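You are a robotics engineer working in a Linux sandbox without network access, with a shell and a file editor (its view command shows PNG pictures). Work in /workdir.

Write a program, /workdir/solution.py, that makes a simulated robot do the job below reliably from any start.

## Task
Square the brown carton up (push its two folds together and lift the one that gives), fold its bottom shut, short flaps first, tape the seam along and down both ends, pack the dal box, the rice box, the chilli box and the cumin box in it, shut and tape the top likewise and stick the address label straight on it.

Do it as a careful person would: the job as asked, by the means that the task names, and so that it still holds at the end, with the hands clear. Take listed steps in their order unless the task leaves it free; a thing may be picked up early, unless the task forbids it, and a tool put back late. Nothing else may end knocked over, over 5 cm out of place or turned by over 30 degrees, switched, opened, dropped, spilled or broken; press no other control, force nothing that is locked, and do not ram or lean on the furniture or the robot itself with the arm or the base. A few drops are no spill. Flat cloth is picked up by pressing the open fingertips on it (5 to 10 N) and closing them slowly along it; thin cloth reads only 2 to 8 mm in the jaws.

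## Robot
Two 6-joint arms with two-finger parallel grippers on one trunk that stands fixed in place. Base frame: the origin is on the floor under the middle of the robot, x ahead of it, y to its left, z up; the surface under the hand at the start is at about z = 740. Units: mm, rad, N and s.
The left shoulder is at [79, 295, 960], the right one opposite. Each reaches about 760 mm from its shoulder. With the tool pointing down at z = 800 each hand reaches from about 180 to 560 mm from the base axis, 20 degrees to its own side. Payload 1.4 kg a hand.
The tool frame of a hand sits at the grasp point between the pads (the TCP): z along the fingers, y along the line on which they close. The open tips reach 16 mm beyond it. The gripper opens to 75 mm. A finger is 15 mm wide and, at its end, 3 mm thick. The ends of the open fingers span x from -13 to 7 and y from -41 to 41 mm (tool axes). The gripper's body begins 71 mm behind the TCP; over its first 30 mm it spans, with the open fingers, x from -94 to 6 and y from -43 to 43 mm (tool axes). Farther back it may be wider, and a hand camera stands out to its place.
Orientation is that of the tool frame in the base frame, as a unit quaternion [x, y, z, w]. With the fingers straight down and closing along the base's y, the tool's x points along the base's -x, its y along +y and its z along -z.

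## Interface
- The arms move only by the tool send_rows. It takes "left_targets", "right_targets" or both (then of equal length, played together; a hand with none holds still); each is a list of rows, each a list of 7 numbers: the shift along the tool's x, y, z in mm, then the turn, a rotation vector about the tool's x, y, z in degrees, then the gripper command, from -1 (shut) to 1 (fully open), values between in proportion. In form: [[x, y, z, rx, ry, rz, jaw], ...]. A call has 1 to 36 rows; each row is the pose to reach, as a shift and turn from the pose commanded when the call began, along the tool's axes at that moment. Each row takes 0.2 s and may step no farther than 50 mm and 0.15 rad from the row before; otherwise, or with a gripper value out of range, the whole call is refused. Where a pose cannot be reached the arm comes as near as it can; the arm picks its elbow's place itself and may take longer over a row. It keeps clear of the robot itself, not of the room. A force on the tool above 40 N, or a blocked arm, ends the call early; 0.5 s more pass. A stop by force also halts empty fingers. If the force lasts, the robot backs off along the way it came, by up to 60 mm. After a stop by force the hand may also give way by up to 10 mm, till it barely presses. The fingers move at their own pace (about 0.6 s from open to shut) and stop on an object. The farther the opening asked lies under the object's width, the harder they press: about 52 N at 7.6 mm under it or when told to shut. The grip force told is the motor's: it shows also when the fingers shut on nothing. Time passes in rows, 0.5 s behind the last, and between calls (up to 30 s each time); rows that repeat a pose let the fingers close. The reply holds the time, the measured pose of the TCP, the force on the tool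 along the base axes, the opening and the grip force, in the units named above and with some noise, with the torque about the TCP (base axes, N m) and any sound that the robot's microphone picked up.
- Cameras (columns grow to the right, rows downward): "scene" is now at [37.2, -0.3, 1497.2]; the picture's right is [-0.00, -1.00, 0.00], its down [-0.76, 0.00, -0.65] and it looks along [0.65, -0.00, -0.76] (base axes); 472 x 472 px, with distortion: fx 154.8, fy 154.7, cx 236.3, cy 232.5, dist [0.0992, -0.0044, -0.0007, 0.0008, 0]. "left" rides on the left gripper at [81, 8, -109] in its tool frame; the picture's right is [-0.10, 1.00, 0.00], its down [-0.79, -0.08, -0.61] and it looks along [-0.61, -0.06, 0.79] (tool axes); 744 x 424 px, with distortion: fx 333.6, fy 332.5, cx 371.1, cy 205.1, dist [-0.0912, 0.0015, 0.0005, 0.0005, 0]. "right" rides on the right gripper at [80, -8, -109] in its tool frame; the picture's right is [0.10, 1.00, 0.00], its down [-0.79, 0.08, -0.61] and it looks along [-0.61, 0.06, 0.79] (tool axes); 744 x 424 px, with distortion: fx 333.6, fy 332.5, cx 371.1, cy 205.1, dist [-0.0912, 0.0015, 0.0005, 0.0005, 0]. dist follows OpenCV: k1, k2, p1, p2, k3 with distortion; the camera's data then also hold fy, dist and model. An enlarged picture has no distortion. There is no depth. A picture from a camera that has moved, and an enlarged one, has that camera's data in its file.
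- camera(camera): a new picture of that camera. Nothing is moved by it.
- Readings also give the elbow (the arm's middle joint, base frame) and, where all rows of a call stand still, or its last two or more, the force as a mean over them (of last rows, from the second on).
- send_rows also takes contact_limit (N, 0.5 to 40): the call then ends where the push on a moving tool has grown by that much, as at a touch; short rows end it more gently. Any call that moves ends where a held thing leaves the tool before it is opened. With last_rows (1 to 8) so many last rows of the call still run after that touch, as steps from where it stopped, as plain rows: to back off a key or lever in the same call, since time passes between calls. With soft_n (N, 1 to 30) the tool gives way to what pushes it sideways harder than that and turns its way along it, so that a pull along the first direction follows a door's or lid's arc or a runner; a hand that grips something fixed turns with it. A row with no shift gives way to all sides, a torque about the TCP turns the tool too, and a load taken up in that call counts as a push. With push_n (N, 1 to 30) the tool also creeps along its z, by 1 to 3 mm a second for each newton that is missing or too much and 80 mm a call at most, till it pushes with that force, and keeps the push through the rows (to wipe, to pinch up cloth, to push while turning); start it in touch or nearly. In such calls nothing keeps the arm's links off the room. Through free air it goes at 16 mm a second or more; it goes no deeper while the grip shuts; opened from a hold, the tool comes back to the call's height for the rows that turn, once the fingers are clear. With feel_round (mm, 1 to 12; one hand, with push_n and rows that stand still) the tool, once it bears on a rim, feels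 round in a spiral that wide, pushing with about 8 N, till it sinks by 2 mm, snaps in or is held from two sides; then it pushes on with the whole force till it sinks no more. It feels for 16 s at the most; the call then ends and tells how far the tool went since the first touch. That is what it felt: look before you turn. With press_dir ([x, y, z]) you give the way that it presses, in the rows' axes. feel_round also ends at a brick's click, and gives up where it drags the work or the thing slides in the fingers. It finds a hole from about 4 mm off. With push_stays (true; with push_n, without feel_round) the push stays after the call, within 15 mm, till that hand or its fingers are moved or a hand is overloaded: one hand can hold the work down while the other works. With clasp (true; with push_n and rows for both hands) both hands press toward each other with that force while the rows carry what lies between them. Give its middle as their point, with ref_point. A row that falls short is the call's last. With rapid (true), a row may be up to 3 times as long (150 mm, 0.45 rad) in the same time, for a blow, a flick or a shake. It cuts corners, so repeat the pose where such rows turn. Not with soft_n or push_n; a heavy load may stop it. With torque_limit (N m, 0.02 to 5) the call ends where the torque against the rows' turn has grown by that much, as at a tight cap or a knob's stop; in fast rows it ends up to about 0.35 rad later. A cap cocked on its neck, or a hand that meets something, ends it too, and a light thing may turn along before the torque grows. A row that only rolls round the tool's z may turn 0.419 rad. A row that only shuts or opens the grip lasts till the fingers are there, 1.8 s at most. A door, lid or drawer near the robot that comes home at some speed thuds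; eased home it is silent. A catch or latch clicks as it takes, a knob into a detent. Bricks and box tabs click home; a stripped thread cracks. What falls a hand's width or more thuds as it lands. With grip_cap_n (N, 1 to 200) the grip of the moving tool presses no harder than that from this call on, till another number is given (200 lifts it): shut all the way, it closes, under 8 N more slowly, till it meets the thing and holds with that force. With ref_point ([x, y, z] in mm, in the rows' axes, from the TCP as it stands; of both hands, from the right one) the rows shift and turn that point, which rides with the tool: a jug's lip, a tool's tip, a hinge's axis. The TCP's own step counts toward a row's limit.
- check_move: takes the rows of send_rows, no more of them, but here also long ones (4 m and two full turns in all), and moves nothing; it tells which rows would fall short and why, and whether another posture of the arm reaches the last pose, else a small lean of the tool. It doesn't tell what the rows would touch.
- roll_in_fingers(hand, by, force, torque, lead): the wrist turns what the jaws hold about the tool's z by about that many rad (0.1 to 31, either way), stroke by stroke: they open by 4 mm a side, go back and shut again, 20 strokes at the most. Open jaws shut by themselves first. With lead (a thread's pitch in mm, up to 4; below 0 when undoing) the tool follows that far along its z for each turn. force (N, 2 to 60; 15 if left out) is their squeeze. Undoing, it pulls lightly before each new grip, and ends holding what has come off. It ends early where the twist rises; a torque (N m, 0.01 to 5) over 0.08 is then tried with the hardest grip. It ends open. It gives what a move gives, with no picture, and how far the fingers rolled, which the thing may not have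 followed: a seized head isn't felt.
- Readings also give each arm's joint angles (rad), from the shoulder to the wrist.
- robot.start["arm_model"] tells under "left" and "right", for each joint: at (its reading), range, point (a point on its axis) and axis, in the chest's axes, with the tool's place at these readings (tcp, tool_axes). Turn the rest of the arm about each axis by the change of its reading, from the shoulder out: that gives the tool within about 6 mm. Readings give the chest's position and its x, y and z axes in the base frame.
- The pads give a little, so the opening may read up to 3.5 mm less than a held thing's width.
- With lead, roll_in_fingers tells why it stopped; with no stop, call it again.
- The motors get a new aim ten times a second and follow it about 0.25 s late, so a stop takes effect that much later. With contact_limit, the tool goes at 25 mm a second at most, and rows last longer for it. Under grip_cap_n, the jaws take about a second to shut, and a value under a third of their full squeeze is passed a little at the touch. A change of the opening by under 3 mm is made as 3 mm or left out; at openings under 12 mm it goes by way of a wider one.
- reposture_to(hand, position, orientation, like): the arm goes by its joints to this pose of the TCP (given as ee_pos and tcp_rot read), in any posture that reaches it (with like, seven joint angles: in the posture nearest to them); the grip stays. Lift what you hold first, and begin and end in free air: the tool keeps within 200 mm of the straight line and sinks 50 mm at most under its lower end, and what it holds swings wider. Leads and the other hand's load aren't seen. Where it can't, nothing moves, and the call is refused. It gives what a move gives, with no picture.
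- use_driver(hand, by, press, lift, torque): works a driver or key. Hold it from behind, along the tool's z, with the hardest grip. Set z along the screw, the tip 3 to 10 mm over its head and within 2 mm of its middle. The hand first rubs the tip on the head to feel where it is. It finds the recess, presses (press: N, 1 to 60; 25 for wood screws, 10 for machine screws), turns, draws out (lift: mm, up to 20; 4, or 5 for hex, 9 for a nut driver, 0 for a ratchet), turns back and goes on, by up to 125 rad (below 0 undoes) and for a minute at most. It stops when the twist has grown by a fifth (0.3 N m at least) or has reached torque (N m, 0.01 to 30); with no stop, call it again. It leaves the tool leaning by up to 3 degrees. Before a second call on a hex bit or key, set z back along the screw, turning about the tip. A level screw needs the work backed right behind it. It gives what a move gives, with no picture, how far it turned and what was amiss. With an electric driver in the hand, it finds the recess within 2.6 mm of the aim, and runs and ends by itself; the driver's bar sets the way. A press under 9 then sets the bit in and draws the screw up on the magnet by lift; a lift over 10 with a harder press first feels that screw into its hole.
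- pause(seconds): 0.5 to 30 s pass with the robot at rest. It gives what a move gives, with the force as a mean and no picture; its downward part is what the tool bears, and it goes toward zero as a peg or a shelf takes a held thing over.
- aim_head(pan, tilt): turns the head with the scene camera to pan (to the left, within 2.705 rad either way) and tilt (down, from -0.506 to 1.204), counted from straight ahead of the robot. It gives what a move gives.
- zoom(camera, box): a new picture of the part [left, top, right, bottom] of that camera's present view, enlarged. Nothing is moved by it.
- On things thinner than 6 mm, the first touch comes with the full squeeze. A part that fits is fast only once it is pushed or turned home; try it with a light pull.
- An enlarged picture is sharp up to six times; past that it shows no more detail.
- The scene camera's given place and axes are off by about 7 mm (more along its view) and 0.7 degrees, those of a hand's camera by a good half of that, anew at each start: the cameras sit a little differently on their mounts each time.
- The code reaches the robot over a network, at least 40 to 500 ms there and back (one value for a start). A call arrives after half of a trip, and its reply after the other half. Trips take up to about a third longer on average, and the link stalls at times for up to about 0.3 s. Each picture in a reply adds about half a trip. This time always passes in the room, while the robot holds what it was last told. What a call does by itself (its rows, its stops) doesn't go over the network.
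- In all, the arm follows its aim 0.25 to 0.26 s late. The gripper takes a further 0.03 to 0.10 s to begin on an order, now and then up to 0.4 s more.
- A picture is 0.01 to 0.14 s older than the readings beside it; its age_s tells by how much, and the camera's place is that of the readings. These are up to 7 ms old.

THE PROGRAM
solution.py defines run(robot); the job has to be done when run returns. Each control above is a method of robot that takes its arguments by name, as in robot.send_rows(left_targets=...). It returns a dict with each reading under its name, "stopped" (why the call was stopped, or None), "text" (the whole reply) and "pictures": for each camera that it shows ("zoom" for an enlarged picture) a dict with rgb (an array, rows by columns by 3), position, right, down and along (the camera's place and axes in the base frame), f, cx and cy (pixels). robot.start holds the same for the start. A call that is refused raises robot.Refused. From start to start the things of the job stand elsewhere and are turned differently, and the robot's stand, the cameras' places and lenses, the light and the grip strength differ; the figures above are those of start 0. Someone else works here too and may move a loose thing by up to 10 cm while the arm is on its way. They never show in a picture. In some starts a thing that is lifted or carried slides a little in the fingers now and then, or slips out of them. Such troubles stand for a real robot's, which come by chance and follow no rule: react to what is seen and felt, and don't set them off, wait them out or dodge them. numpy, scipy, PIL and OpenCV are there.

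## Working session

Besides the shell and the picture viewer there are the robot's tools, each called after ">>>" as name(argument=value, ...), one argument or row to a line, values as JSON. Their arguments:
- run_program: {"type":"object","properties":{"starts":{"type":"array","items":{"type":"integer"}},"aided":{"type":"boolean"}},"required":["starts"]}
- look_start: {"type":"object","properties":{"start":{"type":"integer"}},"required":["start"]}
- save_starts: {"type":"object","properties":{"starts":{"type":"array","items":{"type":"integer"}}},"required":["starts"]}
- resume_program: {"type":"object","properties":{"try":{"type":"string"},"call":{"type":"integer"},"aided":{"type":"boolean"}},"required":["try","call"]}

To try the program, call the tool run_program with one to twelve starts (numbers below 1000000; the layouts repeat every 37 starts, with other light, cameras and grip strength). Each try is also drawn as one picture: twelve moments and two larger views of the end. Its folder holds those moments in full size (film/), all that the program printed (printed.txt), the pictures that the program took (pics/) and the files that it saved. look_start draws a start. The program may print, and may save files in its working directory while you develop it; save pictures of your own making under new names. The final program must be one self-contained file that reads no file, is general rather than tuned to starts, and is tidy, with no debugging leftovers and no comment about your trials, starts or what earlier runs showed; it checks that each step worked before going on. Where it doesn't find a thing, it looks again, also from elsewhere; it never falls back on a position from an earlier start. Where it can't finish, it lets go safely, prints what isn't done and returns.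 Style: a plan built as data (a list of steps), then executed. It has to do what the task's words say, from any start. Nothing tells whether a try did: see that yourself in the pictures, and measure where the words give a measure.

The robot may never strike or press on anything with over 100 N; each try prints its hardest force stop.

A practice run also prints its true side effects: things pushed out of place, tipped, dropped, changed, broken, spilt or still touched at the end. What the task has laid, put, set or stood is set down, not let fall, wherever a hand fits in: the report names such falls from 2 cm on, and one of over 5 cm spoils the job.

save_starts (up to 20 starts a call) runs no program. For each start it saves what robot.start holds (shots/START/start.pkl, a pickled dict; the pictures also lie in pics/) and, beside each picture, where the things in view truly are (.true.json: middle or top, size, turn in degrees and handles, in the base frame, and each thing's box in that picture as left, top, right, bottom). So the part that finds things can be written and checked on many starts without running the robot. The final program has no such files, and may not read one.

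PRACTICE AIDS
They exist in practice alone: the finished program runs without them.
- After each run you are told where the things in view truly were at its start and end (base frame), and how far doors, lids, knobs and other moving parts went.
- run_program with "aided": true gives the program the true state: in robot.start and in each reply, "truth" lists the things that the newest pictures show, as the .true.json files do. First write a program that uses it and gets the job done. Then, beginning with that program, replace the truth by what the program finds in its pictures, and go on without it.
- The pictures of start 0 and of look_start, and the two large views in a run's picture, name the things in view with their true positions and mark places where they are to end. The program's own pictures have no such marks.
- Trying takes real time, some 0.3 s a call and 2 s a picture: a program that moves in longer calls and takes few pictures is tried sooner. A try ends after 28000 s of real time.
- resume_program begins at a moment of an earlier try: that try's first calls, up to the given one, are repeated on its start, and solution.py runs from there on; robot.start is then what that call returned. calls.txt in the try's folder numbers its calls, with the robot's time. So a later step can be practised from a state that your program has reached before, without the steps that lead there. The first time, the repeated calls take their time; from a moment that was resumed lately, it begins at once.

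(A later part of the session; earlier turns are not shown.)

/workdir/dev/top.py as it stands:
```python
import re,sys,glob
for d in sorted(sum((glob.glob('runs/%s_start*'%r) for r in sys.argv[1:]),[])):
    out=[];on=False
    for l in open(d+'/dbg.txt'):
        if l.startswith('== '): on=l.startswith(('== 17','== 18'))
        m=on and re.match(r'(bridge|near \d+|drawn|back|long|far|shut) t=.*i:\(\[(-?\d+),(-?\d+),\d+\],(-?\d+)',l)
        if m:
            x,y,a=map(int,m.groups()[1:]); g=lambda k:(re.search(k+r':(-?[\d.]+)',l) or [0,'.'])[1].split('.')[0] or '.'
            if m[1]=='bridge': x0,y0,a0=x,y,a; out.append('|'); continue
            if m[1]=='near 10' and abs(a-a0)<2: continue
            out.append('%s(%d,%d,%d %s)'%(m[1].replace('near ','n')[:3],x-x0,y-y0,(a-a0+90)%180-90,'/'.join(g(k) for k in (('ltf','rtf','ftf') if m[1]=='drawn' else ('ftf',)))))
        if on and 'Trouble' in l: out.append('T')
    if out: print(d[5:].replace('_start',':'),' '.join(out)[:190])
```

```bash
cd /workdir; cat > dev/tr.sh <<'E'
#!/bin/bash
# tr.sh RUNNO : troubles per start
for d in /workdir/runs/$1_start*; do echo -n "${d##*start}: "; grep -E "^== [0-9]|Trouble|GAVE|Traceback|Error" $d/dbg.txt | sed -E 's/ +/ /g; s/^== ([0-9]+) .* t=([0-9]+)/#\1@\2/; s/a move ended early: //; s/; the commanded.*//; s/\(the readings.*//; s/>> Trouble: //; s/stopped in row//; s/the force on the tool passed its limit/force/' | cut -c1-90 | awk '/^#/{last=$0;next}{printf "%s %s; ", last, $0}'; echo; done
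E
chmod +x dev/tr.sh; dev/tr.sh 109; python3 dev/top.py 109
```

```text
44: #3@230 cannot find the tape gun; #3@230 cannot find the tape gun; #3@230 cannot find the tape gun; #3@230 == GAVE UP; 
46: 
47: 
48: #18@1257 the carton has turned under the hand; #18@1257  21 (left hand): force at 40 N ; #18@1257  15 (left hand): force at 46 N ; #18@1257 == GAVE UP; 
49: #19@1145  5 (right hand): the arm was blocked (hand on something outside); #19@1145 could not take the tape gun; 
50: 
51: 
52: 
75: #18@1179  19 (left hand): force at 42 N ; #18@1179 the hand has dragged the carton along; #18@1179 the near long flap did not fold; #18@1179 == GAVE UP; 
79: 
99: 
109:46 | n55(0,0,0 47) dra(1,-1,0 85/86/35) lon(-1,0,0 .) far(-1,1,0 48) shu(-1,1,0 .)
109:47 | n55(1,0,0 46) dra(11,-15,-7 84/84/26) lon(14,-2,-4 .) far(19,0,-1 49) shu(18,0,-1 .)
109:48 | n10(16,-9,18 -6) T | n55(0,0,0 45) dra(22,-7,-6 80/./25) T | n55(0,0,0 45) dra(20,-7,-5 80/./27) T
109:49 | n55(0,0,0 45) dra(9,-9,-4 87/82/28) lon(11,-1,-2 .) far(12,3,1 51) shu(12,3,1 64)
109:50 | n55(0,0,0 48) dra(1,0,0 85/87/38) lon(2,3,0 .) far(7,5,3 49) shu(7,5,3 84)
109:51 | n55(0,0,0 48) dra(0,0,0 86/85/36) lon(-1,5,1 .) far(-1,6,2 48) shu(-1,6,1 .)
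109:52 | n55(0,0,0 47) dra(9,-13,-4 86/82/26) lon(13,-8,-1 .) far(14,-5,1 48) shu(12,-6,0 .)
109:75 | n55(0,0,0 44) dra(10,-10,-3 87/81/27) T | n55(0,0,0 50) dra(10,-75,-10 ./80/27) T | n55(4,-2,0 45) dra(13,-20,-5 ././29) lon(25,23,1 28) T
109:79 | n55(0,1,0 44) dra(2,-3,-1 86/84/32) lon(1,8,2 .) far(3,9,3 43) shu(-1,8,1 .)
109:99 | n55(0,0,0 51) dra(1,-1,0 ./83/35) lon(2,4,2 .) far(6,6,4 48) shu(6,6,4 .)
```

```bash
cd /workdir && wc src/*.py && ls
```

```text
  164   832  5676 src/a_geom.py
   96   541  4697 src/b_rig.py
  135   788  6962 src/ba_view.py
   58   318  2464 src/bb_table.py
   69   666  4193 src/bc_models.py
  222  1443 12159 src/c_eyes.py
  232  1814 11249 src/d_poses.py
  891  5335 45136 src/e_job.py
   23    80   732 src/z_run.py
 1890 11817 93268 total
dev
pics
runs
shots
solution.py
src
src_bak1
src_bak2
src_bak3
src_bak4
src_bak5
src_bak6
src_bak7
src_bak8
src_bak9
start0
tools_list.py
v
```

```bash
cd /workdir && sed -n 1,470p src/e_job.py
```

```text
# ---------------------------------------------------------------- the steps

LOADED = 60  # by how much the hands work nearer the heavy end of the packed carton
TAPE_DOWN = {'bottom': 48, 'top': 80}  # at the top, the strip on an end meets the one from the bottom


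class Roller:
    """Leads the roller of the held gun to places (s, t, z) of the carton, whatever the soft arm lags or misreads."""

    def __init__(self, rig, c, face):
        self.rig, self.c, self.face = rig, c, face
        self.lag, self.error = np.zeros(3), -ROLLER_SAG * Z

    def at(self, where, push=np.zeros(3)):
        return rolling(self.c, self.face, *(where + self.lag - self.error), push @ [self.c.e, self.c.f, Z])

    def fly(self, *stops):
        self.rig.move(*map(self.at, stops), step=30, hold=1)

    def roll(self, *where, along=0, across=0, down=0):
        """Goes there, pushing one way. Returns by how much it has missed the place."""
        push = np.array([along, across, -down])
        self.lag = self.lag * (push == 0)
        for attempt in range(3):
            self.rig.move(self.at(where, push), step=7, hold=1)
            p, R = self.rig.pose('right')
            roller = p + R @ ROLLER[self.face]
            miss = np.array([*self.c.local(roller), roller[2]]) + self.error - where
            if np.abs(miss[push == 0]).max() < 4.5 or attempt == 2:
                return miss
            self.lag = self.lag - np.clip(miss, -15, 15) * (push == 0)

    def feel(self, axis, *where, **push):
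        """Touches a face of the carton, which shows where the roller truly is along that axis."""
        for attempt in range(5):
            miss = self.roll(*where, **push)[axis]
            self.error[axis] -= np.clip(miss, -30, 30)
            log('   feel', axis, round(miss))
            if abs(miss) < 6:
                return
        if abs(miss) > 25:
            raise Trouble('the roller does not meet the carton where it should')


class Job:
    def __init__(self, robot):
        self.rig = Rig(robot)
        self.eyes = Eyes(self.rig)
        self.boxes = {}
        self.carton = self.joints = self.spot = self.flat_spot = self.bridge = None
        self.gun = self.gun_home = self.gun_park = self.label = None
        self.creased = None  # the side whose near long flap was last folded right down
        self.heavy_end = 1  # the side of the carton on which the heavy boxes are
        self.loads, self.pressed = {}, False  # how to set down what a hand carries; whether the left one keeps the flaps shut

    def look(self, shape):
        found = self.eyes.carton(self.carton, shape)
        self.carton, self.joints = found.place, found.joints
        return self.carton

    def follow(self, shape):
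        self.carton = self.eyes.follow(self.carton, shape)
        return self.carton

    def free_hand(self, hand):
        rig = self.rig
        self.loads.pop(hand, None)
        rig.jaws(hand, 70)
        p, R = rig.pose(hand)
        rig.move({hand: eased(hand, p + max(30, (990 if self.carton.distance(Place(*p)) < 150 else 900) - p[2]) * Z, R)})
        rig.rest(hand)

    def back_off(self):
        """Sets down what the hands carry and takes them out of the way."""
        rig = self.rig
        self.bridge, self.pressed = None, False
        for hand in ('right', 'left'):
            p, R = rig.pose(hand)
            if hand in self.loads and rig.gap(hand) > 10:
                rig.move({hand: eased(hand, p + max(80, 1020 - p[2]) * Z, R)}, step=20)
                self.loads[hand]()
            elif self.carton and np.linalg.norm(p - REST[hand].p) > 30:
                rig.move({hand: eased(hand, p - 35 * R[:, 2] + 25 * Z, R)}, step=15)
                self.free_hand(hand)

    # -- making room

    def survey(self):
        rig, eyes = self.rig, self.eyes
        rig.move({h: eased(h, rig.pose(h)[0] + 40 * Z, rig.pose(h)[1]) for h in HANDS})
        rig.rest()
        eyes.calibrate()
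        self.look('lying')
        self.gun = self.gun_home = eyes.gun(None)
        self.label = eyes.label(None)
        self.boxes = {name: eyes.box(name, None)[0] for name in BOXES}
        self.choose_spots()

    def choose_spots(self):
        """Where the carton is squared up and worked on, and where the gun lies meanwhile."""
        edges, fixed, feeder = self.eyes.edges, self.eyes.fixed, Room(covered(self.label, FEEDER_SHAPE))
        spots = [Place(60 + r * cos(a), r * sin(a), 87 + a) for a in range(-10, 21, 2) for r in range(340, 431, 10)]
        self.spot = spot = min(spots, key=lambda c: (
            5 * edges.lack(c, POINT, 125) + 5 * fixed.lack(c, POINT, 195) + edges.lack(c.moved(440), POINT, 20) / 2
            + 3 * feeder.lack(c, WORK_ZONE, 20) + 2 * abs(c.yaw - 94) + abs(np.hypot(c.x - 60, c.y) - 390) / 2))
        flats = [spot.moved(25 + s, t, turn) for s in range(-40, 101, 20) for t in range(-40, 41, 10) for turn in (-15, -10, -5, 0)]
        gun = Room(covered(self.gun, GUN_SHAPE))
        self.flat_spot = flat = min(flats, key=lambda c: (
            5 * edges.lack(c, patch(-300, 130, 0, 0), 90) + 5 * fixed.lack(c, FLAT_SHAPE, 25) + gun.lack(c, PRISING_ZONE, 10) / 2
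            + 5 * feeder.lack(c, PRISING_ZONE, 15) + 5 * feeder.lack(c, FLAT_SHAPE, 20)
            + c.distance(spot.moved(25)) / 2 + abs(c.yaw - spot.yaw)))
        work = Room(covered(spot, WORK_ZONE))
        parks = [Place(x, y, bearing([x - 60, y + 300]) + a)
                 for x in range(300, 521, 20) for y in range(-600, -299, 20) for a in (-100, -90, -80, -72, 72, 80, 90, 100)]
        self.gun_park = min(parks, key=lambda g: (
            5 * edges.lack(g, GUN_SHAPE, 5) + 5 * fixed.lack(g, GUN_SHAPE, 25) + work.lack(g, GUN_SHAPE, 0)
            + abs(np.hypot(g.x - 60, g.y + 300) - 360) / 3))

    def clear_boxes(self):
        sweep = [covered(self.carton.toward(self.flat_spot, k), FLAT_SHAPE) for k in (0, 0.5, 1)]
        zone = Room(np.any(sweep + [covered(self.spot, WORK_ZONE), covered(self.flat_spot, PRISING_ZONE)], 0))
        for name in sorted(BOXES, key=lambda n: zone.lack(self.boxes[n], POINT, 500)):
            for attempt in range(4):
                if not zone.lack(self.boxes[name], box_shape(name), 0):
                    break
                try:
                    self.move_box(name, self.free_place(name, zone))
                    break
                except Slipped:
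                    self.lost(name)
                    self.find_box(name)

    def free_place(self, name, zone):
        shape = box_shape(name)
        others = Room(np.any([self.eyes.edges.free < 0] + [covered(p, box_shape(n)) for n, p in self.boxes.items() if n != name], 0))
        places = [Place(x, y, yaw) for x in range(240, 741, 20) for y in range(100, 681, 20) for yaw in (0, 45, 90, 135)]
        cost = lambda p: (9 * self.eyes.fixed.lack(p, shape, 40) + 9 * others.lack(p, shape, 28) + 9 * zone.lack(p, shape, 12)
                          + max(0, abs(np.hypot(p.x - 60, p.y - 300) - 370) - 100) / 2
                          + 4 * max(0, np.hypot(p.x - 60, p.y - 300) - 590) + p.distance(self.boxes[name]) / 20)
        handy = lambda p, grips: min(awkward(p, Box(name, *BOXES[name]), grip) for grip in grips)
        return min(sorted(places, key=cost)[:120], key=lambda p: cost(p) + 3 * handy(p, CARRYING_GRIPS) + min(handy(p, packing_grips(name)), 40))

    # -- the boxes

    def topple(self, hand, start, end):
        """Pushes a thing that has landed on end over, with a fingertip."""
        self.rig.swing(nudging(hand, start + 130 * Z), nudging(hand, start + 40 * Z))
        self.rig.move(nudging(hand, start), nudging(hand, end), step=9, hold=2)
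        self.rig.move(nudging(hand, end + 130 * Z))
        self.rig.rest(hand)

    def lost(self, name):
        self.eyes.fallen.add(name)
        self.free_hand('left')

    def find_box(self, name):
        for attempt in range(3):
            at, box = self.eyes.box(name, self.boxes[name])
            self.boxes[name] = at
            if box.height < box.length:
                return at, box
            way = np.sign(self.eyes.edges.lack(at.moved(-90), POINT, 200) - self.eyes.edges.lack(at.moved(90), POINT, 200) + 0.1)
            self.topple('left', at.at(-65 * way, 0, TABLE + box.height - 12), at.at(35 * way, 0, TABLE + box.height - 12))
        raise Trouble('could not lay the %s box down' % name)

    def take_box(self, name, grips, handicap):
        """Takes the box by the handiest of the grips. Returns the box as it lies and that grip."""
        rig = self.rig
        for attempt in range(5):
            at, box = self.find_box(name)
            grip = min(grips, key=lambda g: awkward(at, box, g) + handicap(box, g))
            rig.swing(on_box(at, box, grip, 130, 75), on_box(at, box, grip, 15, back=45), hold=3)
            seen, near = self.eyes.box_below(name, at)
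            if seen and seen.distance(at) < 35 and abs(seen.yaw - at.yaw) < 20 and near.height < near.length:
                self.boxes[name] = seen
                rig.move(on_box(seen, near, grip, back=45), on_box(seen, near, grip), step=15, hold=2)
                rig.jaws('left', 0, hold=5, grip_cap_n=SQUEEZE[name])
                if BOXES[name][1] - 8 < rig.gap('left') < 70:
                    self.loads['left'] = lambda: self.set_box(near, grip, seen)
                    return near, grip
                rig.jaws('left', 75)
                rig.move(on_box(seen, near, grip, back=45))
            rig.move(on_box(at, box, grip, 130))
            rig.rest('left')
        raise Trouble('could not take the %s box' % name)

    def set_box(self, box, grip, to):
        rig = self.rig
        rig.swing(on_box(to, box, grip, 100), on_box(to, box, grip, 25))
        rig.move(on_box(to, box, grip), step=10, hold=1)
        rig.jaws('left', 75)
        del self.loads['left']
        rig.move(on_box(to, box, grip, back=45), on_box(to, box, grip, 130))
        self.boxes[box.name] = to
        rig.rest('left')

    def move_box(self, name, to):
        way = lambda box, grip: min((awkward(p, box, grip), p) for p in (to, to.moved(turn=180)))
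        box, grip = self.take_box(name, CARRYING_GRIPS, lambda box, grip: way(box, grip)[0])
        self.rig.move(on_box(self.boxes[name], box, grip, 100), step=25)
        self.set_box(box, grip, way(box, grip)[1])

    def pack(self, name):
        """Brings the box where it can be gripped for its slot, puts it in and sees that it is there."""
        grips, moves = packing_grips(name), 0
        for attempt in range(7):
            c = self.centre('open', FACE['top'] - 35)
            at, box = self.find_box(name)
            try:
                if moves < 2 and min(awkward(at, box, g) for g in grips) > 14:
                    self.move_box(name, self.free_place(name, Room(covered(c, patch(-240, 240, -190, 190)))))
                    moves += 1
                    continue
                packed = self.put_in(*self.take_box(name, grips, lambda box, grip: 0))
            except Slipped:
                self.lost(name)
                packed = self.eyes.packed(name, c)
            self.rig.rest('left')
            if packed:
                del self.boxes[name]
                return
        raise Trouble('the %s box is not in the carton' % name)

    def put_in(self, box, grip):
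        """The hand is wider than the box, so it goes down between the flaps before it goes aside to the box's row.

        Tells whether the box went in; if it meets something at every place tried, it is set back on the table."""
        rig, at = self.rig, self.boxes[box.name]
        rig.move(*[on_box(at, box, grip, lift) for lift in (60, 160, 255)], step=25)
        c, width = self.look('open'), rig.gap('left')
        over = lambda *how: over_slot(c, box, *how)
        rig.swing(over(250, 0.3, 0.65), over(200, 0.3, 0.65), hold=1)
        rig.move(over(160, 0.3, 0.65), over(110, 0.6, 0.95), step=15)
        for across, along in ((0.9, 1), (0.55, 0.9), (1.3, 1), (0.9, 1.15)):
            rig.move(over(95, across, along), over(42, across, along), step=12, hold=2)
            grep(self, 'half')
            if rig.lag('left')[2] > -13:
                break
            rig.move(over(95, across, along), step=15)
        else:
            rig.move(over(160, 0.3, 0.65), over(250, 0.3, 0.65), step=20)
            rig.swing(on_box(at, box, grip, 255))
            self.set_box(box, grip, at)
            return False
        across = max(across, 1.15)
        rig.move(over(25, across), over(0, across), step=8, hold=2)
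        grep(self, 'in')
        rig.jaws('left', min(75, width + 11))
        del self.loads['left']
        rig.move(over(40, across), over(70, across), over(130, 0.5, 0.75), over(200, 0.3, 0.65), step=20)
        return True

    # -- the gun

    def find_gun(self):
        """A gun that has landed on its edge is pushed over, so that its hub comes up. One far off or by the feeder is drawn in."""
        for attempt in range(6):
            self.gun = gun = self.eyes.gun(self.gun)
            if self.eyes.gun_edge:
                self.topple('right', *(gun.at(110, t * self.eyes.gun_edge, 828) for t in (-62, 35)))
            elif gun.distance(Place(*arm_base('right'))) > 555 or Room(covered(self.label, FEEDER_SHAPE)).lack(gun, POINT, 60):
                self.draw_in(gun.at(105, -15 * self.eyes.gun_face, 797))
            else:
                return gun
        raise Trouble('could not lay the tape gun flat and within reach')

    def draw_in(self, hub):
        rig, way = self.rig, 150 * unit(self.gun_park.at(z=hub[2]) - hub)
        rig.swing(pressing('right', hub + 110 * Z), pressing('right', hub + 25 * Z))
        rig.move(pressing('right', hub), pressing('right', hub, 12), step=8, hold=1)
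        rig.move(*[pressing('right', hub + k * way, 12) for k in (0.3, 0.6, 1)], step=12, hold=2)
        rig.move(pressing('right', hub + way), pressing('right', hub + way + 110 * Z), step=20)
        rig.rest('right')

    def take_gun(self, taping):
        rig, eyes = self.rig, self.eyes
        over = lambda lift, *how, **more: on_gun(self.gun, taping, lift + eyes.gun_rise, *how, **more)
        for attempt in range(3):
            rig.swing(over(170, gap=70), over(120), hold=3)
            self.gun = eyes.gun_below(self.gun, 12) or self.gun
            rig.move(over(70), step=25, hold=3)
            seen = eyes.gun_below(self.gun, 4)
            if seen:
                self.gun = seen
                rig.move(over(45), over(0), step=15, hold=2)
                rig.jaws('right', 0, grip_cap_n=200)
                if 15 < rig.gap('right') < 32:
                    self.loads['right'] = lambda: self.lay_gun(self.gun_park, taping)
                    rig.move(over(40, True), step=15)
                    return
                rig.jaws('right', 70)
            rig.move(over(130))
            rig.rest('right')
            self.find_gun()
        raise Trouble('could not take the tape gun')

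    def lay_gun(self, place, taping):
        self.rig.swing(on_gun(place, taping, 100, True), on_gun(place, taping, 30, True))
        self.gun = place
        self.rig.move(on_gun(place, taping, 0, True), on_gun(place, taping), step=10, hold=1)
        self.free_hand('right')

    def bring_gun(self, place):
        """Has the gun lie at the place, by way of its parking place if one grip can't do it."""
        aim, to = place, None
        for attempt in range(6):
            gun = self.find_gun()
            miss = wrap(np.array(gun) - place)
            if gun.distance(place) < 30 and abs(miss[2]) < 9:
                return
            if to == aim and gun.distance(place) < 60 and abs(miss[2]) < 20:
                aim = Place(*(aim - miss))
            taping, to = max(((taping, to) for to in (aim, self.gun_park) for taping in (False, True)),
                             key=lambda way: min(margin(on_gun(gun, way[0])), margin(on_gun(way[1], way[0])), 2))
            try:
                self.take_gun(taping)
                self.rig.move(on_gun(self.gun, taping, 100, True), step=25)
                self.lay_gun(to, taping)
            except Slipped:
                self.free_hand('right')
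                to = None
        raise Trouble('could not put the tape gun in its place')

    def park_gun(self):
        self.bring_gun(self.gun_park)

    def return_gun(self):
        self.bring_gun(self.gun_home)

    # -- squaring up

    def place_flat(self):
        """Drags the flat carton with a fingertip on each end."""
        rig, to = self.rig, self.flat_spot
        if Room(covered(self.find_gun(), GUN_SHAPE)).lack(to, PRISING_ZONE, 0):
            self.park_gun()
        on = lambda c, z, force=0: {**pressing('left', c.at(60, 0, z), force), **pressing('right', c.at(-230, 0, z), force)}
        for attempt in range(3):
            c = self.look('lying')
            if c.distance(to) < 18 and abs(c.yaw - to.yaw) < 4:
                return
            rig.swing(on(c, 880), on(c, 775))
            rig.move(on(c, 753), on(c, 753, 6), step=8, hold=1)
            rig.move(*[on(c.toward(to, k), 753, 6) for k in (0.25, 0.5, 0.75, 1)], step=12, hold=2)
            rig.move(on(to, 765), on(to, 880), step=25)
            self.carton = to
            rig.rest()

    def prise(self, higher, hardest):
        """Pushes the folds together and lifts the right one. Tells whether it gave."""
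        rig, c = self.rig, self.carton
        level = lambda z: prising(c, 0, dict.fromkeys(HANDS, z), out=17)
        span = lambda: np.linalg.norm(rig.tip('left') - rig.tip('right'))
        rig.swing(level(880), level(770))
        rig.move(level(736), step=12, hold=2)
        floor = {h: rig.tip(h)[2] for h in HANDS}
        floor['right'] += higher
        at = lambda angle: prising(c, angle, floor, np.interp(angle, [9, 15, 32, 42, 60, 90], [hardest, hardest - 3, 13, 6, 2, 1]))
        rig.move(prising(c, 2, floor, 0, 15), prising(c, 2, floor, 3), prising(c, 2, floor, 10), step=6, hold=1)
        flat = span()
        rig.move(*map(at, range(2, 33, 3)), step=12, hold=2)
        grep(self, 'p32 %.0f' % (flat - span()))
        if span() > flat - 9 and self.joints[0] < 12:
            rig.move(*map(at, range(29, 4, -6)), prising(c, 5, floor), prising(c, 5, floor, 0, 30), level(880), step=15)
            return False
        rig.move(*map(at, range(35, 102, 3)), hold=1)
        return True

    def overbend(self):
        """Takes the walls well past the upright, so that they spring back to it."""
        rig, c = self.rig, self.carton
        rig.move({'left': touch('left', c.at(170, 0, 770), leaning(c, -50))}, {'left': touch('left', c.at(260, 0, 900), leaning(c, -40))})
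        rig.move(*[overbending(c, a, force=np.interp(a, [101, 120], [0, 4])) for a in range(104, 135, 3)])
        rig.pause(14)
        grep(self, 'bent')
        rig.move(*[overbending(c, a, 190) for a in range(135, 80, -5)], overbending(c, 80, 230))

    def square_up(self):
        for higher, hardest in ((0, 20), (-2, 24), (2, 24), (0, 28), (-4, 24), (4, 24)):
            self.look('lying')
            grep(self, 'raised %.0f' % self.joints[0])
            if self.joints[0] > 68:
                return
            self.place_flat()
            if self.prise(higher, hardest):
                self.overbend()
            self.rig.rest()
        raise Trouble('the folds did not give')

    # -- moving the carton

    def slide(self, z, line, to):
        """Takes the carton between two fingertips and slides it to another place. Standing on its flaps, it is lifted a little."""
        rig, c = self.rig, self.carton
        packed, lift, turn = len(BOXES) - len(self.boxes), 12 * (z > 860), to.yaw - c.yaw
        force, way = 4 + 1.1 * packed, to.at() - c.at()
        friction = dict(twist=0.6 * packed * np.clip(turn / 8, -1, 1), drag=0.55 * packed * way / max(np.linalg.norm(way), 25))
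        on = lambda place, *how, **more: squeezing(place, line + place.yaw - c.yaw, *how, **more)
        tips = lambda: np.array([*(rig.tip('left') + rig.tip('right'))[:2] / 2, bearing(rig.tip('left') - rig.tip('right'))])
        rig.move(on(c, z, 0, 25))
        rig.move(on(c, z), on(c, z, force), step=8, hold=1)
        wanted, aim = tips() + to - np.array(c), to
        rig.move(*[on(c.toward(to, k), z + lift, force, **friction) for k in np.linspace(0, 1, 3 + int(abs(turn) / 7))], step=15, hold=2)
        for attempt in range(3):
            lag = wrap(wanted - tips())
            grep(self, 'lag %s' % lag.round())
            if np.all(np.abs(lag) < [6, 6, 2]):
                break
            aim = Place(*(to + np.clip(aim + lag - to, -25, 25)))
            rig.move(on(aim, z + lift, force, **friction), step=10, hold=2)
        rig.move(on(to, z, force), on(to, z), on(to, z, 0, 25), step=10)
        self.carton = to
        return line + turn

    def shove(self, z, by):
        """Pushes the carton away, in line with the middle of its load."""
        rig, packed = self.rig, len(BOXES) - len(self.boxes)
        c = self.carton.moved(30 * (packed > 0) * self.heavy_end)
        rig.swing(shoving(c, 970, off=30))
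        rig.move(shoving(c, z, off=25), step=25)
        rig.move(shoving(c, z), shoving(c.moved(t=by), z, 1 + 1.2 * packed), step=8, hold=2)
        grep(self, 'shoved')
        rig.move(shoving(c, z, off=15), shoving(c, 970, off=30), step=25)
        self.carton = self.carton.moved(t=by)
        rig.rest('left')

    def centre(self, shape, z):
        """Brings the carton back to its spot if it has strayed. The whole hands hold it best, where they can reach its ends."""
        c, aim = self.look(shape), self.spot
        for attempt in range(4):
            along, across = self.spot.local(c.at())
            height, roll = (855, 8) if shape == 'bottom' else (814, 175)
            in_line = shape != 'lying' and abs(along) < 70 and abs(c.yaw - self.spot.yaw) < 22
            if c.distance(self.spot) < 28 and abs(c.yaw - self.spot.yaw) < 6 and -22 < across:
                break
            if in_line and attempt < 3 and min(margin(clasping(c, height + up, roll, out=out)) for up, out in ((0, 0), (70, 60))) > 3:
                self.roll_over(10, (height, height + 8, height), roll, roll)
            elif in_line and across < -22:
                self.shove(850 if shape == 'bottom' else 810, -across)
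            else:
                self.rig.swing(squeezing(c, c.yaw, z + 70, out=70))
                line = self.slide(z, c.yaw, aim)
                self.rig.move(squeezing(aim, line, z + 70, out=70))
                self.rig.rest()
                aim = aim.moved(turn=np.clip(self.spot.yaw - self.look(shape).yaw, -12, 12))
            c = self.look(shape)
        return c

    def turn_round(self, side):
        rig, z = self.rig, FACE[side] - 35
        line = self.look(side).yaw
        rig.swing(squeezing(self.carton, line, z + 60, out=70))
        for yaw, normal in ((135, 0), (225, 90), (180 + self.spot.yaw, 180)):
            c = self.look(side)
            rig.move(*[squeezing(c, a, z, out=30) for a in np.linspace(line, c.yaw - normal, 10)])
            line = self.slide(z, c.yaw - normal, self.spot._replace(yaw=yaw))
        self.carton, self.heavy_end = self.spot, self.heavy_end * (1 if side == 'bottom' else -1)
        rig.move(squeezing(self.carton, line, z + 60, out=70))
        rig.rest()

    def roll_over(self, force, heights, first, last, loose=False):
        """Takes the carton between both hands, rolls it about its long axis and sets it down on its spot.

        A loose carton tends to shear one way as it rolls, which the hands make up for."""
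        rig, c, spot = self.rig, self.carton, self.spot
        low, high, end = heights
        hold = lambda at, z, roll, *how, **more: clasping(at, z, roll, *how, loose=loose, skew=loose * (first - roll) / 18, **more)
        rig.swing(hold(c, low + 70, first, out=60))
```

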